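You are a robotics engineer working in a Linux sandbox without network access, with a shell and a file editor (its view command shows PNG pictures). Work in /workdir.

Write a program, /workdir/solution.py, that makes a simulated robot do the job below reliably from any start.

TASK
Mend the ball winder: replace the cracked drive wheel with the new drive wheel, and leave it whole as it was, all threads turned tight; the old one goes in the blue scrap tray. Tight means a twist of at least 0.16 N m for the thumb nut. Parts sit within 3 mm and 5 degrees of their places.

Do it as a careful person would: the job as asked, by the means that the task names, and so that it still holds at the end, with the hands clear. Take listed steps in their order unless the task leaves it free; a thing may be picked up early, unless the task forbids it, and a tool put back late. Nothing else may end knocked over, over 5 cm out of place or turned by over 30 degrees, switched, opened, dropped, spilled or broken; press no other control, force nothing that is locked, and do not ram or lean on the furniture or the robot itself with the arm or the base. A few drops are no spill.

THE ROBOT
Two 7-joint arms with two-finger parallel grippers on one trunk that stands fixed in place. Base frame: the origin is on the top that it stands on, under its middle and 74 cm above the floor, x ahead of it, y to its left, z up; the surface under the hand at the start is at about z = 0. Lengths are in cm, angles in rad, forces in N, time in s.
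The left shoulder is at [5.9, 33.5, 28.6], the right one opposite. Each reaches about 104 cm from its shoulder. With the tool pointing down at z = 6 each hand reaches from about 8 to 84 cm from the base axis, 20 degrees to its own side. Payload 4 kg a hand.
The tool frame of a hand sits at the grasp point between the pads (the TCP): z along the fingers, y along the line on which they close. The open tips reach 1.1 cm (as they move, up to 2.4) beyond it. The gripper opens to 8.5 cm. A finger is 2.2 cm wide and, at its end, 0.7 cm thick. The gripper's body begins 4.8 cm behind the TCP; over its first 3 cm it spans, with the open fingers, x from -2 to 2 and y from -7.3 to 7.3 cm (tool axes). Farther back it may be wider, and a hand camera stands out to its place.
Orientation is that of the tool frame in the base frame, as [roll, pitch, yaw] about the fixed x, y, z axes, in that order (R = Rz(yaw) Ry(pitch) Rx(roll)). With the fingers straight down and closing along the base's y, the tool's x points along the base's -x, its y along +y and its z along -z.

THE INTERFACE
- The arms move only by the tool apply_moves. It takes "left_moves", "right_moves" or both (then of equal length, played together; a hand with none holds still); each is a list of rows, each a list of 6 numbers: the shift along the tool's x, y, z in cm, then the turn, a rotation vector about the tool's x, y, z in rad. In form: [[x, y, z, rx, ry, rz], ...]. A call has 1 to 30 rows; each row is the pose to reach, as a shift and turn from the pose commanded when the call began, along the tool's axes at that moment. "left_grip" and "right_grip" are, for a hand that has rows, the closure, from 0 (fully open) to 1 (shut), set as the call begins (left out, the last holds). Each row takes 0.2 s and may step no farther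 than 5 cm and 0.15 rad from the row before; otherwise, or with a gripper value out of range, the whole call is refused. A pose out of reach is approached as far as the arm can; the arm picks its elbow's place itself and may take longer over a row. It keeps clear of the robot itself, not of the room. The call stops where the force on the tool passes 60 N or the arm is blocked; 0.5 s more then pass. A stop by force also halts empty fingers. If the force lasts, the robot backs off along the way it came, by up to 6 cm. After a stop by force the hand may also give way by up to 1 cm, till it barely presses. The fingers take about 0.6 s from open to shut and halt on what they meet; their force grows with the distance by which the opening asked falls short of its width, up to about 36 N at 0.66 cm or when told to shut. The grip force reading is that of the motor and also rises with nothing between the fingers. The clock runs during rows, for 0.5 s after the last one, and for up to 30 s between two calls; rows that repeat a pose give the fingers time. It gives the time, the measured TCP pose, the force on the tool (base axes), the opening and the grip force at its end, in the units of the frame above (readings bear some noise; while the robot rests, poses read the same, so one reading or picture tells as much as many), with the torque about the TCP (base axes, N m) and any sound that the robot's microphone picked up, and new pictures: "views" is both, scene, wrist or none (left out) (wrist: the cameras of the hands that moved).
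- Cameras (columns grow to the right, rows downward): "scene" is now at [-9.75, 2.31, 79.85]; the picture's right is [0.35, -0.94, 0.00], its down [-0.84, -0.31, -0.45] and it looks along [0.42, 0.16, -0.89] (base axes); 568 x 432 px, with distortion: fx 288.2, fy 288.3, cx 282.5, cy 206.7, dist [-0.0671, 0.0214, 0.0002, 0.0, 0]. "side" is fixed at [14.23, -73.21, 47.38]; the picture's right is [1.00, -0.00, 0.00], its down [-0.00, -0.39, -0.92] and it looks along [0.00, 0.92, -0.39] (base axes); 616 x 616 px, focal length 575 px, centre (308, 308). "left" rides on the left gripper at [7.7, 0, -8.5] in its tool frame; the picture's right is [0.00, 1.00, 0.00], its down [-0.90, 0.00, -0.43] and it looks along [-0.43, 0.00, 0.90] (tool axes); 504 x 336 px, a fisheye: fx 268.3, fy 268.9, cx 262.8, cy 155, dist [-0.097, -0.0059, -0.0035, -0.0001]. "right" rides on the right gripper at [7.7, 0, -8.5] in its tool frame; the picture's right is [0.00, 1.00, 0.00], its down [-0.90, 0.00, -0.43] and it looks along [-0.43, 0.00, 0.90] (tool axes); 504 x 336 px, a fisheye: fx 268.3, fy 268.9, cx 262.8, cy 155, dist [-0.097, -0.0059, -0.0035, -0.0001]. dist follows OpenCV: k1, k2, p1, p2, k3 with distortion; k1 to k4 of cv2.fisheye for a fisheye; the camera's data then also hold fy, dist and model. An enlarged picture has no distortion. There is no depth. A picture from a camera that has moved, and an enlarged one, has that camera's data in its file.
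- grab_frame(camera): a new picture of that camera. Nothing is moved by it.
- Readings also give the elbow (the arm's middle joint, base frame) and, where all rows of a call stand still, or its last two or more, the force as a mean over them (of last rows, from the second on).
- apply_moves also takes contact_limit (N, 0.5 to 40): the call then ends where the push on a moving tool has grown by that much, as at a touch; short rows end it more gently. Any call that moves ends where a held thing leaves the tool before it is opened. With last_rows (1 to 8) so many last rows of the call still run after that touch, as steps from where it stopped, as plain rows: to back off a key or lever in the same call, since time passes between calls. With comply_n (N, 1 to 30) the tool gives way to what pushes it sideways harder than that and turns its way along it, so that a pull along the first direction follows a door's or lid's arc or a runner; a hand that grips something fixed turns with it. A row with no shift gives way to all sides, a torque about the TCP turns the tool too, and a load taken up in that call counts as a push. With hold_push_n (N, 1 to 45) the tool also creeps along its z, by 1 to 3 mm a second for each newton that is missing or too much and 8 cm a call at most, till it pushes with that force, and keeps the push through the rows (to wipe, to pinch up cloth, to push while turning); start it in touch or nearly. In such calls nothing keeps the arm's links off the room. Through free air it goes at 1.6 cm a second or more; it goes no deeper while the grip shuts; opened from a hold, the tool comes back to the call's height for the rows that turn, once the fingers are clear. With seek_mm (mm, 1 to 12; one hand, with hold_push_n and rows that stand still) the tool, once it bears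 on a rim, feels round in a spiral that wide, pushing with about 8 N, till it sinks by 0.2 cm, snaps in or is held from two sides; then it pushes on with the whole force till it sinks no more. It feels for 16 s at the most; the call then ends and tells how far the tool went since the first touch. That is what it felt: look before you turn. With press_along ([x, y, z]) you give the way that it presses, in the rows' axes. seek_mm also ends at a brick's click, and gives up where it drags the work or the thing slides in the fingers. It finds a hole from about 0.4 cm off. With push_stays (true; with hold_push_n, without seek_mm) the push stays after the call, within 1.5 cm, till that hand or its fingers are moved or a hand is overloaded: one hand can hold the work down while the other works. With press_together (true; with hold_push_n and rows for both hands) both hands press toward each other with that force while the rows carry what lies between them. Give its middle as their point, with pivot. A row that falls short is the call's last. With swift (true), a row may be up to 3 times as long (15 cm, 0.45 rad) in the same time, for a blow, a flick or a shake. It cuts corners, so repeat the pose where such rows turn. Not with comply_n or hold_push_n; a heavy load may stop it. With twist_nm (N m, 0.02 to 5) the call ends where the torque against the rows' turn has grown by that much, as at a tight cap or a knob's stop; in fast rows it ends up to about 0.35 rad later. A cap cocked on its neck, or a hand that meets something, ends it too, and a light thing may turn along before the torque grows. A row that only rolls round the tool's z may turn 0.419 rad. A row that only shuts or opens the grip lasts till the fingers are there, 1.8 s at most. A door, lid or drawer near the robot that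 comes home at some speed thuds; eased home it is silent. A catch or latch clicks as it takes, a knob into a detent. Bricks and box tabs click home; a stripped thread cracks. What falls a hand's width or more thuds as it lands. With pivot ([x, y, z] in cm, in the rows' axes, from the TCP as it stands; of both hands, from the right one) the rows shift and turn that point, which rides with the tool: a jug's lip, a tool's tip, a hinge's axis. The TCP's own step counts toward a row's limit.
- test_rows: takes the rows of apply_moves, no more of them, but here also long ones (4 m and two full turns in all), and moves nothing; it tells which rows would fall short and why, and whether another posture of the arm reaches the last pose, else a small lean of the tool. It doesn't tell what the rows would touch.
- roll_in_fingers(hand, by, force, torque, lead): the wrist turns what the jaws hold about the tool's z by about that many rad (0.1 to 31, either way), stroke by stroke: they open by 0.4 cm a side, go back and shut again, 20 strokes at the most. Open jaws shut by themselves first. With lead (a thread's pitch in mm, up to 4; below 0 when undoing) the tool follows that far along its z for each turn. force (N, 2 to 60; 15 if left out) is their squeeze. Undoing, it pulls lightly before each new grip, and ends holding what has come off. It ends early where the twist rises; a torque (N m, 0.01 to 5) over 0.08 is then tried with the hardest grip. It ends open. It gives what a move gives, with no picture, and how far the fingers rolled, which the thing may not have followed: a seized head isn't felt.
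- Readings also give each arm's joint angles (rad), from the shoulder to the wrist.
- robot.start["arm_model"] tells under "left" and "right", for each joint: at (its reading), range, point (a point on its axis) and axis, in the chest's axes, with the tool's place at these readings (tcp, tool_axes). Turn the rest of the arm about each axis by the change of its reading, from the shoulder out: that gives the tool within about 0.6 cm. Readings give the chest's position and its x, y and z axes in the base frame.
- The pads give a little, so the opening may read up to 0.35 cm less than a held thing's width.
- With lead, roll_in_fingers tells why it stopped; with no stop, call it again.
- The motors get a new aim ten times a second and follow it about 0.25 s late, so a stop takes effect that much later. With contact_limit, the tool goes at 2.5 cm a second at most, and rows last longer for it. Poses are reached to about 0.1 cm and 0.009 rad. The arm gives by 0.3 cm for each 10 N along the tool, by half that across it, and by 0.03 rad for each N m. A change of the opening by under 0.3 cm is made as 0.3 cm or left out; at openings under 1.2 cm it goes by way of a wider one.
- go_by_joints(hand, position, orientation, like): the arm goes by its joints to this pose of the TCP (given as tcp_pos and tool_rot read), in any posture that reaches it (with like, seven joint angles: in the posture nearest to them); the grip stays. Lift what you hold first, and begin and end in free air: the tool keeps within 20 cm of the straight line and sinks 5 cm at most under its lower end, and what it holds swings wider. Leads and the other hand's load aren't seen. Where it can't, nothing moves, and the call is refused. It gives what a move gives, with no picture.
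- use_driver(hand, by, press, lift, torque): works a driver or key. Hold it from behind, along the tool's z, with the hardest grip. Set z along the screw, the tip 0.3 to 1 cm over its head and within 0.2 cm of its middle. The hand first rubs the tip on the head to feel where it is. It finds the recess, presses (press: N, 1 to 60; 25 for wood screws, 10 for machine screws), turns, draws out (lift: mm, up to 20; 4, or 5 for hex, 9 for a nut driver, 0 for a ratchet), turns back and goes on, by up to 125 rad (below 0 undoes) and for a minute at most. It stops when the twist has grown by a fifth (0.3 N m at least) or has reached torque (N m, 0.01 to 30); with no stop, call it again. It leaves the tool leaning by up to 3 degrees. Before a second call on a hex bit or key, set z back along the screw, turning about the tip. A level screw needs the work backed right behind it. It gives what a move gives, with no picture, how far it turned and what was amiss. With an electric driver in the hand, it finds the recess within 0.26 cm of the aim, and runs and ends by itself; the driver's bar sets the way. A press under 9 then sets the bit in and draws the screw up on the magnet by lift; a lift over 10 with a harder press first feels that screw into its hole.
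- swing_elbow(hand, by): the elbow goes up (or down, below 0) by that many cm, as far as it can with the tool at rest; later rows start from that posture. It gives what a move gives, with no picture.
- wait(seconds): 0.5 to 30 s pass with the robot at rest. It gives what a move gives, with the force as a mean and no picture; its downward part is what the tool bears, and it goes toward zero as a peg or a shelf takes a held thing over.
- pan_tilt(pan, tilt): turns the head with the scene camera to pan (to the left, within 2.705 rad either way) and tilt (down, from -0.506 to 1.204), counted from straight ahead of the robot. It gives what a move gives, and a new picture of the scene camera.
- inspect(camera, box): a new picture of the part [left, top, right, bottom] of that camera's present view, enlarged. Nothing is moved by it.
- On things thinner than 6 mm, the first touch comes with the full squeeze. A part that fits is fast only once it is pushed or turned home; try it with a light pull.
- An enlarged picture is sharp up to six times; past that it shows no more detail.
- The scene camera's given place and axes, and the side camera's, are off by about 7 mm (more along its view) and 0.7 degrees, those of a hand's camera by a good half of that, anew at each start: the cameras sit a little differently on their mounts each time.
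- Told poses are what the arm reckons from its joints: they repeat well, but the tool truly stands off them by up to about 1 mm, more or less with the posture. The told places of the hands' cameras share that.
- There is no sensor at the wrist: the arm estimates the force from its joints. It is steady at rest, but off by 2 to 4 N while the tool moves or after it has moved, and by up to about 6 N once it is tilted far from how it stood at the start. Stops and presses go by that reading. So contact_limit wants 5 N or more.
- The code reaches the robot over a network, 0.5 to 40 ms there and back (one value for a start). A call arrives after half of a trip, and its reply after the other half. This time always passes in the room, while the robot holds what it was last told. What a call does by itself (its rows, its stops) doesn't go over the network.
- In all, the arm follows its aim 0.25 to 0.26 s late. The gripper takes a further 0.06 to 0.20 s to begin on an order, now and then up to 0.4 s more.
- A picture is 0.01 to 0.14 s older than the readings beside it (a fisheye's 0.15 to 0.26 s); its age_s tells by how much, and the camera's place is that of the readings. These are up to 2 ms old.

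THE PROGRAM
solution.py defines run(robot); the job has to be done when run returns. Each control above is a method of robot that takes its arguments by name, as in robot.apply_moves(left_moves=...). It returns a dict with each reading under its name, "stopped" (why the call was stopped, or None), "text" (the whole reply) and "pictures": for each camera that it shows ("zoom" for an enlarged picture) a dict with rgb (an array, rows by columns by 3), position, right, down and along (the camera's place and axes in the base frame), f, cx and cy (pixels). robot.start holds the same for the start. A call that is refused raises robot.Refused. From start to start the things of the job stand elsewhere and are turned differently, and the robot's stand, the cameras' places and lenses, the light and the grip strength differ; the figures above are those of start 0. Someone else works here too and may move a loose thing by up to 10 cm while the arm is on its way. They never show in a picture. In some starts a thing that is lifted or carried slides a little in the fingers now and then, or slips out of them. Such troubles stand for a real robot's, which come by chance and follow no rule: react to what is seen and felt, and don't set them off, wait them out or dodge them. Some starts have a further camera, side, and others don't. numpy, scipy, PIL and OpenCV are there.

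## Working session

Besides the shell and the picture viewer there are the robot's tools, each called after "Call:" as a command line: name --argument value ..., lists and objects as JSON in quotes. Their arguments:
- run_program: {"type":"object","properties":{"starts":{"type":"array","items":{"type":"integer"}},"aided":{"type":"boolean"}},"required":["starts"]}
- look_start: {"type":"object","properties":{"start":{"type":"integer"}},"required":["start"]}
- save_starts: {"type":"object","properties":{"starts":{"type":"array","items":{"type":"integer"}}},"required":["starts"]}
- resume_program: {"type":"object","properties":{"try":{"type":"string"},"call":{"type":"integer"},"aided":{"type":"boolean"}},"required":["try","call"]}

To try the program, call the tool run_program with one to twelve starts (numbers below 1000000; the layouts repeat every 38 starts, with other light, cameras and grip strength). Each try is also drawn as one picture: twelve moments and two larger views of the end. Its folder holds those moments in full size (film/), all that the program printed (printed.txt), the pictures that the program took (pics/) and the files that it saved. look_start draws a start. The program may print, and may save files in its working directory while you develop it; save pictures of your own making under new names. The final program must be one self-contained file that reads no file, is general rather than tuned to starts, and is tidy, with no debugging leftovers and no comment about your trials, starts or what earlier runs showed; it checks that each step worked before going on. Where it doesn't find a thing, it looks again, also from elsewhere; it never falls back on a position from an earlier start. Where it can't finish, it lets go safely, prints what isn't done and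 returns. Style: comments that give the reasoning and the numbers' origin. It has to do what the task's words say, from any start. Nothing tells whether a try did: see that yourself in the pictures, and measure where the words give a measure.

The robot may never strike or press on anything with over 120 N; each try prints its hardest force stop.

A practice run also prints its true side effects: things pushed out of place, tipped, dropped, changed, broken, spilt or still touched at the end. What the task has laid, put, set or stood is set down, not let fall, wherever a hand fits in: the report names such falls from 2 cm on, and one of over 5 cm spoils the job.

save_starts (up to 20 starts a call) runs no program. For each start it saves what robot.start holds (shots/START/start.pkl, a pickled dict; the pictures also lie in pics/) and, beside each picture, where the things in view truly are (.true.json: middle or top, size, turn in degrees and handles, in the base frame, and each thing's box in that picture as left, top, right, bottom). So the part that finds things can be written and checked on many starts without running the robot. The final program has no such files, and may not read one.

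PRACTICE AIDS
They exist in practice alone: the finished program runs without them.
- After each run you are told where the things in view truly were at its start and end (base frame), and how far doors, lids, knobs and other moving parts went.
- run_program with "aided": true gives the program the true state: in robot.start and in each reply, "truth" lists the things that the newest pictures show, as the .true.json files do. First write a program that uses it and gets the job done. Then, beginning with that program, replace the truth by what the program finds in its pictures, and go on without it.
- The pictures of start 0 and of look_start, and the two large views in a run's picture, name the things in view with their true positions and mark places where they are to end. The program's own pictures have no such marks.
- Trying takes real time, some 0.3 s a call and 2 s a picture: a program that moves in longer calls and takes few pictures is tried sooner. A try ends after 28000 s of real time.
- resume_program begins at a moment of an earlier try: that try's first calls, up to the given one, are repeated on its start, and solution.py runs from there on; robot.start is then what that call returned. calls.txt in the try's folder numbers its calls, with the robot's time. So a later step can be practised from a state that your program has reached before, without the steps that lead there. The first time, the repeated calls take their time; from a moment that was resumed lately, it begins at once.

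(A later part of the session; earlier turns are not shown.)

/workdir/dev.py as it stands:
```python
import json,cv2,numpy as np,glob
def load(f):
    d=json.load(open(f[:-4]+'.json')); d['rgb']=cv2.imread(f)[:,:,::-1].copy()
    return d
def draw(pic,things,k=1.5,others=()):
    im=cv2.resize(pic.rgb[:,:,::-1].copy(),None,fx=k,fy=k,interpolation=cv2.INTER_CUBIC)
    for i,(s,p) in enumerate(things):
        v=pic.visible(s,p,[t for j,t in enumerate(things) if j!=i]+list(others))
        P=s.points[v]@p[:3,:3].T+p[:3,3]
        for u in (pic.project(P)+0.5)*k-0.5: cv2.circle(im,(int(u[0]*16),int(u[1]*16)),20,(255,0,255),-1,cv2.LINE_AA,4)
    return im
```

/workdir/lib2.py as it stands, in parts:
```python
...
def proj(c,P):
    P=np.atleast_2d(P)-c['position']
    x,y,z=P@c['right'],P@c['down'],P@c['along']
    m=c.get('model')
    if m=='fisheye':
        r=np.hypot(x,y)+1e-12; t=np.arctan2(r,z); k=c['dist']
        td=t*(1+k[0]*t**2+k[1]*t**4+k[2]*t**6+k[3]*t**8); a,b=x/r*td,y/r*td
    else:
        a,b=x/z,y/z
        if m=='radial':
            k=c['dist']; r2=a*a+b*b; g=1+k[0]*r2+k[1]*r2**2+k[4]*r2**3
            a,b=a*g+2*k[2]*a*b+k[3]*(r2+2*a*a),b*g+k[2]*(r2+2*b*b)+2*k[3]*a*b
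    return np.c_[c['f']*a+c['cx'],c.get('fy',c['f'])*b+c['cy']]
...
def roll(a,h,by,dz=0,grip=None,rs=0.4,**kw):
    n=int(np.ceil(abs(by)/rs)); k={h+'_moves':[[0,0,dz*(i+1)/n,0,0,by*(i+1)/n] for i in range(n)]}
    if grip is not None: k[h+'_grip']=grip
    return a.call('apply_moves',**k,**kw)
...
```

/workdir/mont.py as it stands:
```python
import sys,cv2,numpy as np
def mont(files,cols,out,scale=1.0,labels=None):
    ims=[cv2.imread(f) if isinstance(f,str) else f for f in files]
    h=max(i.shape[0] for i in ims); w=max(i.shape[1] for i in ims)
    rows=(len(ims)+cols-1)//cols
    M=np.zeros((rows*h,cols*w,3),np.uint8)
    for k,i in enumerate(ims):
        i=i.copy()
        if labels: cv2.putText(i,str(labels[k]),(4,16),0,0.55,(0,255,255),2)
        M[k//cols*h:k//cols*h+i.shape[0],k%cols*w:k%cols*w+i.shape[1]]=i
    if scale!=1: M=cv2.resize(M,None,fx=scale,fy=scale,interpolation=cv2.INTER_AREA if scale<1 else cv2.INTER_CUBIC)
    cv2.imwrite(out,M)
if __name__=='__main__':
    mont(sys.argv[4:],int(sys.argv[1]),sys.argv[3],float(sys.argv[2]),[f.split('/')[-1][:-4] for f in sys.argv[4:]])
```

```bash
cd /workdir; cat > src/a_vision.py <<'EOF'
import cv2
import numpy as np
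from scipy.spatial.transform import Rotation


# -------------------------------------------------------------------------------------------------
# Poses: 4 x 4 matrices, lengths in cm
# -------------------------------------------------------------------------------------------------

inverse = np.linalg.inv


def wrap(angle, period=2 * np.pi):
    return (angle + period / 2) % period - period / 2


def pose_of(place=(0, 0, 0), turn=(0, 0, 0)):
    """The pose with this origin and this rotation vector."""
    pose = np.eye(4)
    pose[:3, :3] = cv2.Rodrigues(np.array(turn, float))[0]
    pose[:3, 3] = place
    return pose


def upright(x=0.0, y=0.0, z=0.0, yaw=0.0):
    return pose_of((x, y, z), (0, 0, yaw))


def moved(pose, points):
    return np.asarray(points, float) @ pose[:3, :3].T + pose[:3, 3]


def raised(pose, height):
    return upright(z=height) @ pose


def yaw_of(pose):
    """The bearing of the x axis, taken from the y axis: that one stays level when a hand leans."""
    return np.arctan2(-pose[0, 1], pose[1, 1]) + (np.pi if pose[2, 2] < 0 else 0)


def tilt_of(pose):
    return np.arccos(np.clip(pose[2, 2], -1, 1))


def turn_of(pose):
    return Rotation.from_matrix(pose[:3, :3]).as_rotvec()


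def apart(a, b):
    """The level distance between two poses."""
    return np.linalg.norm(a[:2, 3] - b[:2, 3])


# -------------------------------------------------------------------------------------------------
# Shapes: the edges and colours that a camera can see, and the convex prisms that fill them
# -------------------------------------------------------------------------------------------------

def circle(radius, x=0.0, y=0.0, corners=24):
    angle = np.arange(corners) * 2 * np.pi / corners
    return np.c_[x + radius * np.cos(angle), y + radius * np.sin(angle)]


def box(x0, x1, y0, y1, rounding=0.0):
    """A rectangle's outline, anticlockwise."""
    if not rounding:
        return np.array([[x1, y1], [x0, y1], [x0, y0], [x1, y0]], float)
    middles = box(x0 + rounding, x1 - rounding, y0 + rounding, y1 - rounding)
    arcs = [np.linspace(i, i + 1, 7) * np.pi / 2 for i in range(4)]
    return np.vstack([middle + rounding * np.c_[np.cos(arc), np.sin(arc)] for middle, arc in zip(middles, arcs)])


def square(half, rounding=0.0):
    return box(-half, half, -half, half, rounding)


def rim(outline, z, count):
    """`count` points with their tangents, evenly spread along an outline at height z."""
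    side = np.roll(outline, -1, axis=0) - outline
    length = np.linalg.norm(side, axis=1)
    end = np.cumsum(length)
    at = (np.arange(count) + 0.5) * end[-1] / count
    i = np.searchsorted(end, at)
    tangent = side[i] / length[i, None]
    point = outline[i] + tangent * (at - end[i] + length[i])[:, None]
    return np.c_[point, np.full(count, z), tangent, np.zeros(count)]


def ring(radius, z, count, x=0.0):
    return rim(circle(radius, x, corners=2 * count + 1), z, count)


def line(start, end, count):
    run = np.subtract(end, start)
    share = (np.arange(count)[:, None] + 0.5) / count
    return np.c_[start + share * run, np.tile(run / np.linalg.norm(run), (count, 1))]


class Shape:
    def __init__(self, rims=(), prisms=(), marks=()):
        self.edges = np.vstack([np.zeros((0, 6)), *rims])
        self.prisms = prisms  # each (outline, foot, top)
        self.marks = marks    # each (colour, level rim on which that colour shows)
        self.faces = []       # of each prism: the outward normals and their distances
        for outline, foot, top in prisms:
            side = np.roll(outline, -1, axis=0) - outline
            normal = np.c_[side[:, 1], -side[:, 0]] / np.linalg.norm(side, axis=1)[:, None]
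            self.faces.append((np.r_[np.c_[normal, np.zeros(len(normal))], [[0, 0, 1], [0, 0, -1]]],
                               np.r_[(normal * outline).sum(axis=1), top, -foot]))

    def hides(self, pose, points, eye):
        """Which points this shape covers as seen from `eye`. A ray has to run 1.2 mm through a
        prism, so that the shape's own edges, which rays only graze, stay visible."""
        back = inverse(pose)
        start = moved(back, points)
        ray = moved(back, eye) - start
        hidden = np.zeros(len(start), bool)
        for normal, distance in self.faces:
            rate = ray @ normal.T
            rate[np.abs(rate) < 1e-9] = 1e-9
            meets = (distance - start @ normal.T) / rate
            enters = np.where(rate < 0, meets, 0).max(axis=1)
            leaves = np.where(rate > 0, meets, 1).min(axis=1)
            hidden |= (leaves - enters) * np.linalg.norm(ray, axis=1) > 0.12
        return hidden


# -------------------------------------------------------------------------------------------------
# Pictures: finding a shape by its colours, then fitting it to the edges
# -------------------------------------------------------------------------------------------------

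FAINT_EDGE = 1.0  # Lab units per pixel: about three times the cameras' grain


def project(lens, pose, points):
    """Pixels of points for a pinhole, radial or fisheye lens; NaN where they lie out of its view."""
    local = (np.asarray(points, float) - pose[:3, 3]) @ pose[:3, :3]
    x, y, z = local[..., 0], local[..., 1], local[..., 2]
    off = np.hypot(x, y) + 1e-12
    angle = np.arctan2(off, z)
    k = lens.get("dist")
    if lens.get("model") == "fisheye":
        radius = angle * (1 + angle ** 2 * (k[0] + angle ** 2 * (k[1] + angle ** 2 * (k[2] + angle ** 2 * k[3]))))
        radius = np.where(angle < 1.05, radius, np.nan)  # the image circle ends near 60 degrees
    else:
        radius = np.where(angle < 1.2, np.tan(angle), np.nan)
        if k is not None:
            radius = radius * (1 + radius ** 2 * (k[0] + radius ** 2 * (k[1] + radius ** 2 * k[4])))
    return np.stack([lens["f"] * x / off * radius + lens["cx"] - 0.5,
                     lens.get("fy", lens["f"]) * y / off * radius + lens["cy"] - 0.5], axis=-1)


def colours_of(rgb):
    """How far each pixel is of each colour, from 0 to 1. The logarithms of red and of blue over
    green hardly change with the light. They are: mat (-0.3, -0.05), red base (0.8, -0.1), old
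    wheel and brass (0.15, -0.6), tray (-0.5, 0.5); glare takes each part of the way to (0, 0)."""
    smooth = cv2.GaussianBlur(rgb.astype(np.float32), (0, 0), 0.7) + 8  # the offset keeps black neutral
    red, blue = np.log(smooth[..., 0] / smooth[..., 1]), np.log(smooth[..., 2] / smooth[..., 1])

    def ramp(value, none, full):
        return np.clip((value - none) / (full - none), 0, 1)

    mat = ramp(red, -0.08, -0.16) * ramp(np.abs(blue + 0.04), 0.22, 0.14)
    light = smooth[..., 1] / (np.median(smooth[..., 1][mat > 0.5]) if (mat > 0.5).any() else 160)
    dark = ramp(light, 0.6, 0.35)
    mat = mat * ramp(light, 0.25, 0.35)
    yellow = ramp(blue, -0.18, -0.35)
    return {"mat": mat, "solid": 1 - mat, "dark": dark, "yellow": yellow, "blue": ramp(blue, 0.25, 0.4),
            "red": ramp(red, 0.05, 0.25) * (1 - yellow),
            "grey": ramp(np.abs(red), 0.2, 0.1) * (1 - yellow),
            "white": ramp(np.abs(red), 0.2, 0.1) * (1 - yellow) * (1 - dark)}


def camera_pose(data):
    pose = pose_of(data["position"])
    pose[:3, :3] = Rotation.from_matrix(np.array([data["right"], data["down"], data["along"]], float).T).as_matrix()
    return pose


class Picture:
    def __init__(self, data, pose=None, blinds=()):
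        self.data = data
        self.pose = camera_pose(data) if pose is None else pose
        self.blinds = list(blinds)  # (shape, pose) of what stood before the lens, such as fingers
        self.colours = colours_of(data["rgb"])
        lab = cv2.cvtColor(data["rgb"].astype(np.float32) / 255, cv2.COLOR_RGB2Lab)
        self.lab = cv2.GaussianBlur(lab, (0, 0), 0.8)

    def project(self, points):
        return project(self.data, self.pose, points)

    def shows(self, pixels):
        height, width = self.lab.shape[:2]
        u, v = pixels[..., 0], pixels[..., 1]
        return (u >= 2) & (v >= 2) & (u <= width - 3) & (v <= height - 3)

    def sees(self, points, others=()):
        seen = self.shows(self.project(points))
        for shape, pose in [*self.blinds, *others]:
            seen[seen] = ~shape.hides(pose, points[seen], self.pose[:3, 3])
        return seen

    @staticmethod
    def sample(image, pixels):
        """An image's values at an array of pixels of any shape."""
        flat = np.nan_to_num(pixels.reshape(-1, 2), nan=-1e4).astype(np.float32)
        grid = np.resize(flat, (len(flat) // 1024 + 1, 1024, 2))  # remap wants sides under 32768
        values = cv2.remap(image, grid, None, cv2.INTER_LINEAR, borderMode=cv2.BORDER_REPLICATE)
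        return values.reshape(-1, *image.shape[2:])[:len(flat)].reshape(pixels.shape[:-1] + image.shape[2:])

    def spot(self, marks, near, radius, yaws, count=3):
        """The upright poses within `radius` of `near` at which the marks' colours show best, each
        with a score up to 1. Each mark is matched in a top view rectified at its own height."""
        size = max(np.linalg.norm(points[:, :2], axis=1).max() for _, points in marks)
        cell = 0.5 if size > 4 else 0.2
        half, span = int(size / cell) + 1, int((radius + size) / cell) + 1
        grid = np.moveaxis(np.mgrid[-span:span + 1, -span:span + 1], 0, -1) * cell
        score = np.zeros((len(yaws), *grid.shape[:2]), np.float32)
        for colour, points in marks:
            plane = np.dstack([grid + near[:2, 3], np.full(grid.shape[:2], near[2, 3] + points[0, 2])])
            seen = self.sees(plane.reshape(-1, 3)).reshape(grid.shape[:2])
            view = np.where(seen, self.sample(self.colours[colour], self.project(plane)), 0.4)  # unseen: undecided
            for layer, yaw in zip(score, yaws):
                stencil = np.zeros((2 * half + 1, 2 * half + 1))
                cells = np.round(moved(upright(yaw=yaw), points[:, :3])[:, :2] / cell).astype(int) + half
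                np.add.at(stencil, tuple(cells.T), 1 / len(points) / len(marks))
                layer += cv2.filter2D(view.astype(np.float32), -1, stencil)
        score[:, np.linalg.norm(grid, axis=2) > radius] = 0
        found = []
        for _ in range(count):
            k, i, j = np.unravel_index(score.argmax(), score.shape)
            found.append((float(score[k, i, j]), upright(*(grid[i, j] + near[:2, 3]), near[2, 3], yaws[k])))
            score[:, np.linalg.norm(grid - grid[i, j], axis=2) < size / 3] = 0
        return found

    def edges_near(self, points, tangents, reach):
        """The best colour edge within `reach` cm across each of a model's edge points: its pixel,
        its normal in cm per pixel, and a trust from 0 to 1."""
        pixel = self.project(points)
        run = self.project(points + 0.01 * tangents) - pixel
        run /= np.maximum(np.linalg.norm(run, axis=1, keepdims=True), 1e-9)
        normal = run[:, ::-1] * [1, -1]
        scale = self.data["f"] / np.linalg.norm(points - self.pose[:3, 3], axis=1, keepdims=True)
        half = max(3, int(np.ceil(reach * np.median(scale))))
        step = np.arange(-half - 2, half + 3)
        track = pixel[:, None] + step[:, None] * normal[:, None]
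        profile = np.mean([self.sample(self.lab, track + aside * run[:, None]) for aside in (-1.5, 0, 1.5)], axis=0)
        slope = np.linalg.norm(profile[:, 2:] - profile[:, :-2], axis=2) / 2
        before, here, after, step = slope[:, :-2], slope[:, 1:-1], slope[:, 2:], step[2:-2]
        trust = np.where((here >= before) & (here > after), here ** 2 / (here ** 2 + FAINT_EDGE ** 2), 0)
        best = np.arange(len(points)), np.argmax(trust * np.exp(-(step / half) ** 2), axis=1)
        a, b, c = before[best], here[best], after[best]
        offset = step[best[1]] + np.clip(0.5 * (a - c) / np.minimum(a - 2 * b + c, -1e-6), -0.5, 0.5)
        return pixel + offset[:, None] * normal, normal / scale, trust[best]


def fit(views, pose, spread, reach=0.5, others=()):
    """Moves a rigid group of shapes from `pose` onto the edges in one or more pictures.

    views: each (picture, [(shape, its pose in the group)]). spread: how far off the pose may be,
    along and about its own axes. Gives the pose, and the share of the visible edge points that
    lie on a clear edge. The search narrows from `reach` to 0.8 mm."""
    spread = np.maximum(spread, 1e-5)
    change, share = np.zeros(6), 0.0

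    def at(change):
        return pose @ pose_of(change[:3], change[3:])

    def misses(change):
        return np.concatenate([((picture.project(moved(at(change), points)) - pixel) * normal).sum(axis=1)
                               for picture, points, pixel, normal, _ in matches])

    for width in np.geomspace(reach, 0.08, 5):
        now, matches = at(change), []
        for picture, group in views:
            points = np.vstack([moved(local, shape.edges[:, :3]) for shape, local in group])
            tangents = np.vstack([shape.edges[:, 3:] @ (now @ local)[:3, :3].T for shape, local in group])
            seen = picture.sees(moved(now, points), [*((shape, now @ local) for shape, local in group), *others])
            if seen.sum() < 12:
                return pose, 0.0
            matches.append((picture, points[seen], *picture.edges_near(moved(now, points[seen]), tangents[seen], width)))
        trust = np.concatenate([match[-1] for match in matches])
        for _ in range(3):
            miss = misses(change)
            rate = np.array([misses(change + 1e-4 * axis) - miss for axis in np.eye(6)]).T / 1e-4
            if not np.isfinite(rate).all():
                return pose, 0.0
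            weight = trust ** 2 / (1 + (3 * miss / width) ** 2) / 0.07 ** 2  # Cauchy; 0.7 mm a point
            change = change - np.linalg.solve((rate.T * weight) @ rate + np.diag(spread ** -2.0),
                                              (rate.T * weight) @ miss + change * spread ** -2.0)
        share = np.mean((trust > 0.5) & (np.abs(misses(change)) < 0.05))
    return at(change), float(share)
EOF
cat > src/b_things.py <<'EOF'


# -------------------------------------------------------------------------------------------------
# The things of the job. Sizes are in cm, measured in close-ups. A part's frame lies at the foot
# of its bore; the winder's lies on the table under the axle, with x away from the spindle.
# -------------------------------------------------------------------------------------------------

class Part(Shape):
    def __init__(self, name, seat, width, hold, period, **looks):
        super().__init__(**looks)
        self.name = name
        self.seat = seat      # the height of its foot on the assembled winder
        self.width = width    # between the pads
        self.hold = hold      # the fingertips' height over its foot: just clear of what lies under it
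        self.period = period  # the turn after which it looks the same; 0 if it is round
        self.radius = max(np.linalg.norm(outline, axis=1).max() for outline, _, _ in self.prisms)


AXLE_TOP = 8.19
PLATE = box(-17.05, 5.46, -5.17, 5.17, 3.0)
WINDER = Shape(
    rims=[rim(PLATE, 1.54, 160), ring(1.5, 4.04, 40, x=-6.24), ring(1.29, 2.8, 40), ring(0.3, AXLE_TOP, 16)],
    prisms=[(PLATE, 0, 1.54), (circle(1.29), 0, 2.8), (circle(0.4), 0, AXLE_TOP), (circle(1.5, -6.24), 0, 4.04),
            (circle(3.5, -11.4), 0, 7.0), (circle(2.6, -11.4), 0, 13.8)],  # the last two: the spindle
    marks=[("red", rim(box(-16.2, -4.5, -4.2, 4.2), 1.5, 60)), ("solid", rim(box(-16, 4.4, -4.2, 4.2, 2), 1.5, 80)),
           ("mat", rim(box(-18.5, 7, -6.7, 6.7, 4), 0, 90))])
YARN_GUIDE = Shape(prisms=[(box(-19, -14, -6, 6), 0, 9.5)])  # a thin wire: kept clear of, but it hides nothing

TRAY = Shape(
    rims=[rim(square(6.75, 1.0), 2.0, 120)], prisms=[(square(6.7), 0, 2.0)],
    marks=[("blue", rim(square(5.6), 1.5, 60)), ("blue", rim(square(3.5), 0.4, 40)), ("mat", rim(square(8.2), 0, 80))])
TRAY_FLOOR = 0.4


def wheel(name, marks):
    hub = square(0.9)
    return Part(name, seat=2.8, width=1.8, hold=1.55, period=np.pi / 2, marks=marks,
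                rims=[ring(4.01, 1.4, 90), ring(4.5, 0.22, 60), rim(hub, 2.8, 32), rim(hub, 1.4, 32), ring(0.47, 2.8, 16)],
                prisms=[(circle(4.44, corners=40), 0, 1.4), (hub, 1.4, 2.8)])


OLD_WHEEL = wheel("cracked wheel", [("yellow", ring(3.3, 1.4, 40)), ("yellow", ring(2.3, 1.4, 30)),
                                    ("mat", ring(6.0, 0, 50))])
NEW_WHEEL = wheel("new wheel", [("white", ring(3.3, 1.4, 40)), ("white", ring(2.0, 1.4, 30)),
                                ("dark", ring(4.3, 1.2, 50)), ("mat", ring(6.0, 0, 50))])

CRANK_ARM = np.vstack([circle(1.19, 5.8)[np.arange(-5, 6)], [[1.95, 1.6]],
                       box(-1.6, 1.95, -1.6, 1.6, 0.4)[7:21], [[1.95, -1.6]]])
CRANK = Part("crank", seat=4.2, width=3.2, hold=0.2, period=2 * np.pi,
             rims=[rim(CRANK_ARM, 1.4, 90), rim(CRANK_ARM, 0, 60), rim(square(0.97), 1.4, 32), ring(0.89, 4.5, 30, x=5.79)],
             prisms=[(CRANK_ARM, 0, 1.4), (circle(0.98, 5.79), 1.4, 4.2), (circle(0.6, 5.79), 4.2, 4.8)],
             marks=[("dark", rim(box(-1.3, 4.5, -1.2, 1.2), 1.4, 40)), ("solid", rim(box(-1.3, 6.3, -0.9, 0.9), 1.4, 40)),
                    ("yellow", ring(0.5, 4.6, 12, x=5.79)), ("mat", rim(box(-3, 8.4, -3, 3, 2), 0, 60))])
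COLLAR = Part("collar", seat=5.6, width=2.6, hold=0.15, period=0,
              rims=[ring(1.3, 0.9, 48), ring(1.3, 0, 36), ring(0.444, 0.9, 24)], prisms=[(circle(1.3), 0, 0.9)],
              marks=[("grey", ring(1.05, 0.9, 24)), ("solid", ring(0.75, 0.9, 24)), ("mat", ring(2.3, 0, 36))])
NUT = Part("thumb nut", seat=6.5, width=2.9, hold=0.2, period=0,
           rims=[ring(1.4, 1.4, 48), ring(1.47, 0.5, 36), ring(0.416, 1.4, 24)],
           prisms=[(circle(1.4), 0.5, 1.4), (circle(1.1), 0, 0.5)],
           marks=[("yellow", ring(1.25, 1.1, 24)), ("solid", ring(0.8, 1.4, 24)), ("mat", ring(2.6, 0, 36))])
PITCH = 0.125       # of the axle's thread
THREAD_START = 7.3  # the height of the nut's foot where the thread takes it; above, it slides

# The foot, the bar and the pole of the mast that carries the robot's head
MAST = Shape(prisms=[(circle(4.7), 0, 12.0), (box(-10, 6.3, -2.5, 2.5), 0, 12.0), (box(-10, 0.8, -2, 2), 0, 60.0)])
EOF
cat > t_spot.py <<'EOF'
exec(open('src/a_vision.py').read()+open('src/b_things.py').read())
from dev import *
import time
def things(s):
    T={}
    for f in glob.glob(f'shots/{s}/pics/*.true.json'):
        for t in json.load(open(f))['things']: T[t['name']]=t
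    return T
for s in range(20):
    T=things(s); p=Picture(load(f'shots/{s}/pics/000_scene.png')); t0=time.time()
    out=''
    for marks,yaws,tr,yaw in ((WINDER.marks+[('yellow',ring(3.3,4.2,40))],np.arange(48)*np.pi/24,T['thumb nut']['centre'],T['ball winder base']['yaw']),(NEW_WHEEL.marks,[0],T['drive wheel']['centre'],0),(TRAY.marks,np.arange(12)*np.pi/24,T['blue scrap tray']['top'],0)):
        f=p.spot(marks,upright(),75,yaws,3)
        out+=' | %.2f %.2f %.2f d=(%5.1f %5.1f) %4.0f'%(f[0][0],f[1][0],f[2][0],*(f[0][1][:2,3]-tr[:2]),np.degrees(wrap(yaw_of(f[0][1])-np.radians(yaw))))
    print(s,out,round(time.time()-t0,1))
EOF
python3 t_spot.py
```

```text
0  | 0.90 0.62 0.62 d=( -1.9  -1.0)   -5 | 0.86 0.73 0.70 d=( -1.8  -0.2)    0 | 0.87 0.63 0.63 d=( -0.7  -1.0)    0 2.9
1  | 0.81 0.64 0.62 d=( -0.6   0.4)   -4 | 0.79 0.71 0.70 d=( -0.4   0.4)    0 | 1.00 0.67 0.67 d=(  0.3  -0.5)    0 2.8
2  | 0.83 0.61 0.60 d=( -0.7   0.8)   -2 | 0.85 0.73 0.72 d=( -0.2   0.3)    0 | 1.00 0.68 0.67 d=( -0.2   0.5)    0 2.7
3  | 0.84 0.63 0.61 d=(  0.7   1.1)    2 | 0.81 0.75 0.74 d=(  0.3   0.9)    0 | 0.92 0.70 0.64 d=(  1.3   1.5)    0 2.9
4  | 0.83 0.63 0.61 d=( -1.8  -0.1)   -1 | 0.82 0.74 0.73 d=( -1.8  -0.1)    0 | 1.00 0.68 0.68 d=( -1.2   0.0)    0 3.0
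5  | 0.78 0.67 0.67 d=(  0.3   0.6)   -1 | 0.80 0.78 0.70 d=( -0.2   0.5)    0 | 0.98 0.67 0.65 d=(  0.2  -0.5)    0 3.0
6  | 0.86 0.63 0.63 d=( -1.3  -0.9)   -6 | 0.79 0.73 0.71 d=( -1.2  -0.6)    0 | 1.00 0.69 0.66 d=( -0.2  -1.5)    0 2.6
7  | 0.88 0.66 0.60 d=(  1.2   0.2)    5 | 0.78 0.71 0.70 d=(  0.4  -0.2)    0 | 1.00 0.68 0.66 d=(  0.8   0.0)    0 2.6
8  | 0.90 0.63 0.61 d=(  0.3   0.8)    2 | 0.82 0.67 0.67 d=( -0.4   0.6)    0 | 0.99 0.69 0.67 d=(  0.8   0.5)    0 2.4
9  | 0.80 0.63 0.60 d=(  0.8  -0.2)   -1 | 0.81 0.68 0.67 d=(  0.0  -0.5)    0 | 0.91 0.65 0.63 d=(  1.3   0.0)    0 2.2
10  | 0.93 0.63 0.61 d=( -0.9   0.0)   -2 | 0.71 0.71 0.71 d=( 28.6  65.1)    0 | 1.00 0.69 0.67 d=( -1.2   0.5)    0 2.4
11  | 0.81 0.64 0.63 d=(  0.6   0.6)   -2 | 0.80 0.68 0.67 d=( -0.1   0.4)    0 | 0.90 0.65 0.63 d=(  0.8   1.0)    0 2.5
12  | 0.90 0.64 0.61 d=(  1.4  -0.4)   -3 | 0.72 0.71 0.70 d=(  9.7  89.9)    0 | 1.00 0.71 0.67 d=(  1.3   0.5)    0 3.1
13  | 0.93 0.60 0.59 d=( -0.8  -0.6)   -1 | 0.82 0.74 0.72 d=( -1.0   0.2)    0 | 1.00 0.68 0.67 d=( -0.2  -0.5)    0 2.7
14  | 0.82 0.61 0.60 d=(  0.3   1.0)    0 | 0.80 0.78 0.68 d=(-45.2 -50.8)    0 | 1.00 0.65 0.65 d=(  0.2   1.0)    0 2.8
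15  | 0.84 0.62 0.62 d=(  0.9   0.6)    1 | 0.78 0.74 0.70 d=(  0.0   0.6)    0 | 1.00 0.69 0.68 d=(  0.8   0.5)    0 2.4
16  | 0.83 0.67 0.63 d=(  0.6  -0.7)   -1 | 0.79 0.67 0.67 d=( -0.2  -1.2)    0 | 0.69 0.61 0.56 d=(  4.8   0.0)    0 2.8
17  | 0.94 0.62 0.62 d=( -0.9  -0.6)   -0 | 0.78 0.73 0.68 d=( -0.8  -0.3)    0 | 0.79 0.63 0.61 d=( -0.7  -0.5)    0 2.5
18  | 0.89 0.63 0.62 d=(  1.1   0.4)    0 | 0.84 0.74 0.72 d=(  0.6   1.0)    0 | 1.00 0.70 0.69 d=(  1.8   0.5)    0 2.6
19  | 0.82 0.62 0.61 d=(  0.6   0.6)   -1 | 0.81 0.75 0.68 d=( -0.2   0.7)    0 | 1.00 0.69 0.68 d=(  0.8   1.0)    0 2.9
```

```bash
cd /workdir; python3 - <<'EOF'
s=open('src/a_vision.py').read()
s=s.replace("""        score = np.zeros((len(yaws), *grid.shape[:2]), np.float32)""","""        score = np.ones((len(yaws), *grid.shape[:2]), np.float32)""")
s=s.replace("""1 / len(points) / len(marks))
                layer += cv2.filter2D(view.astype(np.float32), -1, stencil)""","""1 / len(points))
                layer *= np.maximum(cv2.filter2D(view.astype(np.float32), -1, stencil), 0.03) ** (1 / len(marks))""")
s=s.replace("""with a score up to 1. Each mark is matched in a top view rectified at its own height.""","""with a score up to 1. Each mark is matched in a top view rectified at its own height; the
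        score is their geometric mean, so that every one of them has to show.""")
s=s.replace("dark = ramp(light, 0.6, 0.35)","dark = ramp(light, 0.75, 0.4)")
s=s.replace('''ramp(np.abs(red), 0.2, 0.1) * (1 - yellow) * (1 - dark)}''','''ramp(np.abs(red), 0.2, 0.1) * (1 - yellow) * ramp(light, 0.5, 0.8)}''')
s=s.replace("0.4)  # unseen: undecided","0.3)  # unseen: undecided")
open('src/a_vision.py','w').write(s)
EOF
python3 t_spot.py
```

```text
0  | 0.89 0.52 0.49 d=( -1.9  -1.0)   -5 | 0.88 0.62 0.60 d=( -1.8  -0.2)    0 | 0.86 0.63 0.62 d=( -0.7  -1.0)    0 2.5
1  | 0.79 0.52 0.51 d=(  0.4   0.9)   -4 | 0.72 0.63 0.63 d=( -0.4   0.4)    0 | 1.00 0.66 0.66 d=(  0.3  -0.5)    0 2.5
2  | 0.81 0.49 0.47 d=( -0.7   0.8)   -2 | 0.88 0.69 0.63 d=( -0.2   0.3)    0 | 1.00 0.66 0.66 d=( -0.2   0.5)    0 2.4
3  | 0.83 0.49 0.48 d=(  0.7   1.1)    2 | 0.77 0.70 0.62 d=(  0.3   0.9)    0 | 0.91 0.70 0.63 d=(  1.3   1.5)    0 2.3
4  | 0.81 0.56 0.55 d=( -1.8  -0.1)   -1 | 0.79 0.71 0.68 d=( -1.8  -0.1)    0 | 1.00 0.68 0.66 d=( -1.2   0.0)    0 2.1
5  | 0.77 0.58 0.55 d=(  0.3   0.1)   -1 | 0.74 0.70 0.57 d=( -0.2   0.5)    0 | 0.98 0.67 0.64 d=(  0.2  -0.5)    0 2.0
6  | 0.86 0.47 0.46 d=( -1.3  -0.9)   -6 | 0.77 0.69 0.65 d=( -1.2  -0.6)    0 | 1.00 0.68 0.66 d=( -0.2  -1.5)    0 2.3
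7  | 0.87 0.57 0.56 d=(  1.2   0.2)    5 | 0.72 0.64 0.63 d=(  0.4  -0.2)    0 | 1.00 0.67 0.65 d=(  0.8   0.0)    0 2.3
8  | 0.90 0.54 0.49 d=(  0.8   0.8)    2 | 0.77 0.61 0.52 d=( -0.4   0.6)    0 | 0.99 0.68 0.66 d=(  0.8   0.5)    0 2.3
9  | 0.78 0.55 0.51 d=(  0.8   0.3)   -1 | 0.76 0.51 0.50 d=(  0.0  -0.5)    0 | 0.90 0.65 0.62 d=(  1.3   0.0)    0 2.3
10  | 0.93 0.52 0.50 d=( -0.9   0.0)   -2 | 0.65 0.64 0.64 d=( -0.9   0.1)    0 | 1.00 0.68 0.67 d=( -1.2   0.5)    0 2.2
11  | 0.79 0.57 0.52 d=(  0.6   0.6)   -2 | 0.75 0.52 0.52 d=( -0.1   0.4)    0 | 0.90 0.65 0.61 d=(  0.8   1.0)    0 2.1
12  | 0.90 0.54 0.53 d=(  1.4  -0.4)   -3 | 0.67 0.67 0.61 d=(  9.7  89.9)    0 | 1.00 0.69 0.67 d=(  1.3   0.5)    0 2.1
13  | 0.92 0.54 0.50 d=( -0.8  -0.6)   -1 | 0.79 0.68 0.64 d=( -1.0   0.2)    0 | 1.00 0.67 0.66 d=( -0.2  -0.5)    0 2.3
14  | 0.82 0.53 0.48 d=(  0.3   1.0)    0 | 0.74 0.69 0.59 d=(-45.2 -50.8)    0 | 1.00 0.65 0.64 d=(  0.2   1.0)    0 2.3
15  | 0.82 0.49 0.48 d=(  0.9   0.6)    1 | 0.70 0.66 0.65 d=(  0.0   0.6)    0 | 1.00 0.68 0.67 d=(  0.8   0.5)    0 2.3
16  | 0.83 0.55 0.47 d=(  0.6  -0.7)   -1 | 0.74 0.59 0.54 d=( -0.2  -1.7)    0 | 0.68 0.63 0.53 d=(  1.8   0.0)    0 2.2
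17  | 0.93 0.53 0.51 d=( -0.9  -0.6)   -0 | 0.69 0.62 0.55 d=( -0.8  -0.3)    0 | 0.79 0.62 0.60 d=( -0.7  -0.5)    7 2.2
18  | 0.89 0.53 0.49 d=(  1.1   0.4)    0 | 0.81 0.68 0.66 d=(  0.6   1.0)    0 | 1.00 0.69 0.68 d=(  1.8   0.5)    0 2.1
19  | 0.81 0.49 0.47 d=(  0.6   0.6)   -1 | 0.81 0.64 0.58 d=( -0.2   0.7)    0 | 1.00 0.68 0.68 d=(  0.8   1.0)    0 2.0
```

```bash
cd /workdir; for r in 007 009 010 011; do echo == $r; cut -c1-520 runs/${r}_start0/printed.txt | grep -v "^   true" | tail -n 14; done; python3 - <<'EOF'
exec(open('src/a_vision.py').read()+open('src/b_things.py').read())
from dev import *
from mont import mont
ims=[]
for f in ('003_start0/pics/001','003_start0/pics/002','008_start0/pics/155'):
    p=Picture(load(f'runs/{f}_zoom.png')); W,sh=fit([(p,[(WINDER,np.eye(4))])],upright(25.4,8.5,0,np.radians(-40)),[1,1,1,.01,.01,.02],1.2)
    im=p.data['rgb'][:,:,::-1].copy()
    for s in (WINDER,YARN_GUIDE):
        for o,a,b in s.prisms:
            for z in (a,b): cv2.polylines(im,[p.project(moved(W,np.c_[o,np.full(len(o),z)])).astype(np.int32)],True,(255,0,255),1)
    ims.append(im); print(sh)
mont(ims,3,'v/m.png')
EOF
```

```text
== 007
grip t 55.0 p [25.38, 8.61, 9.37] rot [3.14, -0.002, -1.072] F [-0.1, 0.4, 0.1] T [-0.04, 0.04, -0.1] gap 2.97 36.2 q [1.81, 0.88, 1.14, 1.79, -0.9, 1.11, -1.41]   
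undo t 58.8 p [25.36, 8.58, 9.42] rot [3.14, 0.0, -2.951] F [-1.1, -1.5, 0.6] T [0.1, 0.07, -0.06] gap 2.97 36.1 q [0.48, 0.97, -1.18, 1.74, 0.99, 1.15, 1.36]   
grip t 65.9 p [25.36, 8.6, 9.51] rot [3.14, 0.0, -1.068] F [-3.3, -1.2, 0.1] T [0.17, -0.17, -0.18] gap 2.93 35.9 q [1.82, 0.89, 1.17, 1.79, -0.92, 1.12, -1.39]   
undo t 69.6 p [25.36, 8.59, 9.51] rot [3.138, 0.004, -2.949] F [-1.9, -0.1, -0.2] T [-0.05, 0.08, -0.02] gap 2.75 35.5 q [0.5, 0.92, -1.1, 1.75, 0.93, 1.09, 1.4]   
grip t 75.5 p [25.36, 8.6, 9.55] rot [3.14, 0.002, -1.07] F [-0.5, -0.2, -0.7] T [-0.01, 0.04, -0.12] gap 2.97 35.6 q [1.79, 0.86, 1.11, 1.79, -0.88, 1.08, -1.42]   
undo t 79.3 p [25.38, 8.56, 9.61] rot [-3.141, 0.002, -2.953] F [-1.3, 0.4, -0.5] T [-0.05, 0.11, -0.14] gap 2.97 34.7 q [0.5, 0.92, -1.1, 1.74, 0.93, 1.1, 1.4]   
grip t 85.3 p [25.35, 8.62, 9.67] rot [3.142, 0.0, -1.07] F [1.2, -0.4, 1.1] T [0.18, 0.25, -0.03] gap 2.93 35.7 q [1.8, 0.86, 1.11, 1.79, -0.87, 1.08, -1.43]   
undo t 89.1 p [25.36, 8.57, 9.71] rot [3.138, 0.002, -2.951] F [-1.5, 1.1, -1.4] T [-0.15, -0.09, -0.06] gap 2.75 35.9 q [0.5, 0.92, -1.11, 1.74, 0.93, 1.09, 1.4]   
grip t 95.2 p [25.32, 8.62, 9.78] rot [3.14, 0.002, -1.068] F [-1.0, -0.5, 0.4] T [0.02, 0.04, -0.09] gap 2.97 36.1 q [1.83, 0.92, 1.22, 1.79, -0.95, 1.16, -1.37]   
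undo t 98.9 p [25.43, 8.59, 9.81] rot [3.142, 0.0, -2.948] F [-2.1, -3.5, -0.2] T [-0.21, -0.05, -0.23] gap 2.97 35.5 q [0.47, 0.99, -1.22, 1.74, 1.01, 1.18, 1.35]   
grip t 105.9 p [25.36, 8.6, 9.84] rot [3.14, -0.002, -1.066] F [0.4, -0.1, 0.7] T [-0.11, 0.21, -0.09] gap 2.93 35.4 q [1.81, 0.88, 1.16, 1.79, -0.9, 1.12, -1.4]   
undo t 109.6 p [25.39, 8.57, 9.9] rot [3.14, 0.0, -2.946] F [-0.7, 0.4, 0.5] T [-0.1, -0.02, -0.13] gap 2.75 36.0 q [0.5, 0.92, -1.12, 1.74, 0.93, 1.11, 1.41]   
pull t 111.7 p [25.39, 8.57, 11.38] rot [3.14, 0.0, -2.951] F [-0.3, 0.7, -1.0] T [-0.16, 0.07, -0.16] gap 2.75 35.9 q [0.49, 0.9, -1.13, 1.72, 0.9, 1.13, 1.43]   
real {'apply_moves': [45, 158.43397498130798], 'inspect': [10, 8.847905397415161], 'test_rows': [1, 0.3747222423553467], 'wait': [8, 7.109671115875244], 'grab_frame': [1, 0.9685897827148438]} 175.7694811820984
== 009
wheel on t 243.3 p [25.69, 8.86, 9.27] rot [-3.14, 0.3, 0.878] F [-0.5, -1.3, 0.2] T [0.13, 0.09, -0.02] gap 1.8 35.2 q [0.74, 0.91, -0.67, 1.4, 0.42, 1.28, -0.57] STOP ["stopped in row 3 (right hand): the force on the tool changed by as much as was asked; the commanded pose now lies on the row's line, as far along as the tool got"]
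wheel on t 245.7 p [25.7, 8.87, 9.27] rot [-3.14, 0.302, 0.88] F [-0.9, -0.6, 1.9] T [0.17, -0.02, 0.03] gap 1.8 35.9 q [0.74, 0.91, -0.66, 1.4, 0.42, 1.28, -0.57] STOP ["stopped in row 4 (right hand): the force on the tool changed by as much as was asked; the commanded pose now lies on the row's line, as far along as the tool got"]
crank t 261.1 p [31.04, -24.0, 2.59] rot [3.14, -0.002, -0.703] F [0.8, 1.6, 1.4] T [-0.16, 0.17, -0.1] gap 3.19 36.0 q [0.3, 0.55, -0.05, 2.44, 0.17, 0.16, -1.22]  
crank mid t 269.3 p [25.36, 8.58, 8.34] rot [3.14, -0.002, -0.696] F [-0.1, 0.5, 1.2] T [-0.06, 0.04, -0.01] gap 3.19 36.3 q [1.01, 0.64, -0.19, 1.77, 0.17, 0.75, -1.98]  
crank on t 274.5 p [25.42, 8.6, 6.81] rot [3.142, -0.002, -0.703] F [-1.1, -0.1, 2.0] T [0.0, -0.04, -0.1] gap 3.19 35.5 q [1.02, 0.67, -0.18, 1.78, 0.17, 0.7, -1.99] STOP ["stopped in row 11 (right hand): the force on the tool changed by as much as was asked; the commanded pose now lies on the row's line, as far along as the tool got"]
collar t 286.3 p [35.07, -13.89, 2.57] rot [3.14, -0.007, -0.703] F [0.1, 0.5, 1.4] T [-0.01, 0.1, -0.02] gap 2.6 36.2 q [0.51, 0.61, -0.09, 2.18, 0.18, 0.35, -1.46]  
collar on t 296.2 p [25.36, 8.56, 8.17] rot [-3.142, -0.005, -0.696] F [0.5, -0.3, 1.6] T [0.08, 0.17, -0.03] gap 2.6 35.9 q [1.03, 0.64, -0.16, 1.77, 0.15, 0.74, -1.96] STOP ["stopped in row 13 (right hand): the force on the tool changed by as much as was asked; the commanded pose now lies on the row's line, as far along as the tool got"]
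thumb nut t 307.4 p [30.02, -8.04, 2.61] rot [-3.136, -0.002, -0.704] F [0.5, 1.6, 0.2] T [-0.2, 0.1, -0.11] gap 2.75 35.6 q [0.75, 0.61, -0.07, 2.19, 0.13, 0.34, -1.64]  
nut on t 323.0 p [25.4, 8.59, 9.87] rot [3.14, -0.005, -2.953] F [-0.2, -0.3, 1.9] T [0.06, 0.14, -0.02] gap 2.75 36.1 q [0.48, 0.95, -1.15, 1.74, 0.95, 1.13, 1.39] STOP ["stopped in row 11 (right hand): the force on the tool changed by as much as was asked; the commanded pose now lies on the row's line, as far along as the tool got"]
grip t 324.8 p [25.4, 8.6, 9.87] rot [3.142, -0.005, -2.953] F [0.3, -0.9, 1.4] T [0.26, 0.27, -0.03] gap 2.75 35.6 q [0.49, 0.95, -1.15, 1.73, 0.95, 1.13, 1.39]  
turn t 328.6 p [25.36, 8.56, 9.78] rot [-3.141, -0.002, -1.07] F [-1.5, 0.6, -0.6] T [-0.03, -0.15, -0.07] gap 2.75 35.9 q [1.79, 0.84, 1.09, 1.79, -0.85, 1.07, -1.44]  
grip t 335.2 p [25.4, 8.55, 9.82] rot [3.14, 0.002, -2.953] F [-0.3, 0.3, 2.0] T [-0.02, 0.23, -0.11] gap 2.97 35.9 q [0.49, 0.94, -1.15, 1.74, 0.96, 1.13, 1.38]  
turn t 337.9 p [25.39, 8.53, 9.75] rot [-3.138, 0.005, 1.216] F [1.1, -0.7, 0.7] T [-0.06, 0.15, -0.03] gap 2.97 35.5 q [1.26, 0.61, 0.2, 1.77, -0.16, 0.79, 0.23] STOP ['stopped in row 7 (right hand): the torque grew by the amount asked; the commanded pose is now the measured one']
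real {'apply_moves': [52, 99.52813696861267], 'wait': [17, 21.02828097343445], 'grab_frame': [1, 0.9186456203460693], 'inspect': [17, 10.183379650115967]} 131.7383267879486
== 010
39.1 -0.05 [-3.3, -0.1, -0.1] 1.924 9.06 []
39.3 0.32 [-1.6, -1.1, 0.8] 1.733 9.07 []
39.5 0.43 [-2.5, -0.5, 0.0] 1.536 9.08 []
39.7 0.18 [-2.2, 0.9, 1.4] 1.332 9.07 []
39.9 -0.12 [-2.1, 1.2, 0.8] 1.119 9.07 []
40.1 0.23 [1.0, 1.0, -2.4] 0.936 9.09 []
40.3 0.4 [-0.2, -1.2, -2.0] 0.733 9.07 []
40.5 0.11 [1.8, -0.5, -2.2] 0.527 9.06 []
40.7 -0.01 [-0.5, -1.2, -2.0] 0.321 9.06 []
40.9 0.28 [1.4, -2.2, -2.7] 0.134 9.11 []
41.1 0.39 [3.3, -5.7, -0.1] -0.066 9.08 []
41.3 0.29 [0.6, -6.9, -0.3] -0.272 9.08 []
T open [0.07, 0.13, -0.08]
real {'apply_moves': [77, 169.55088329315186], 'wait': [4, 2.4846255779266357], 'grab_frame': [1, 0.54768967628479], 'inspect': [4, 2.0201220512390137]} 174.6528000831604
== 011
     270 right hand would fall short: row 3 (row 3: joint 4 at its end (1 is at the shoulder); short by 19.4 cm and 0.0 rad; no clear posture reaches the last 
7 5 -20 XXXXXXXXXXXX
9 15 -2 ............
9 13 -10 ............
9 13 10 .......X....
9 10 0 ............
9 5 -20 XXXXXXXXXXXX
14 15 -2 ............
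14 13 -10 ............
14 13 10 .......X....
14 10 0 ............
14 5 -20 XXXXXXXXXXXX
right hand would fall short: row 2 (row 2: joint 4 at its end (1 is at the shoulder); short by 12.2 cm and 0.0 rad; no clear posture reaches the last pose from here; it does with the tool turned by [-0.122, -0.227, 0.0] rad about the base axes)
real {'apply_moves': [39, 104.07661008834839], 'wait': [6, 7.986364364624023], 'grab_frame': [1, 0.44257402420043945], 'inspect': [6, 2.852015733718872], 'roll_in_fingers': [1, 40.90767216682434], 'test_rows': [180, 20.51846718788147]} 177.05914163589478
0.3954802259887006
0.5714285714285714
0.8379888268156425
```

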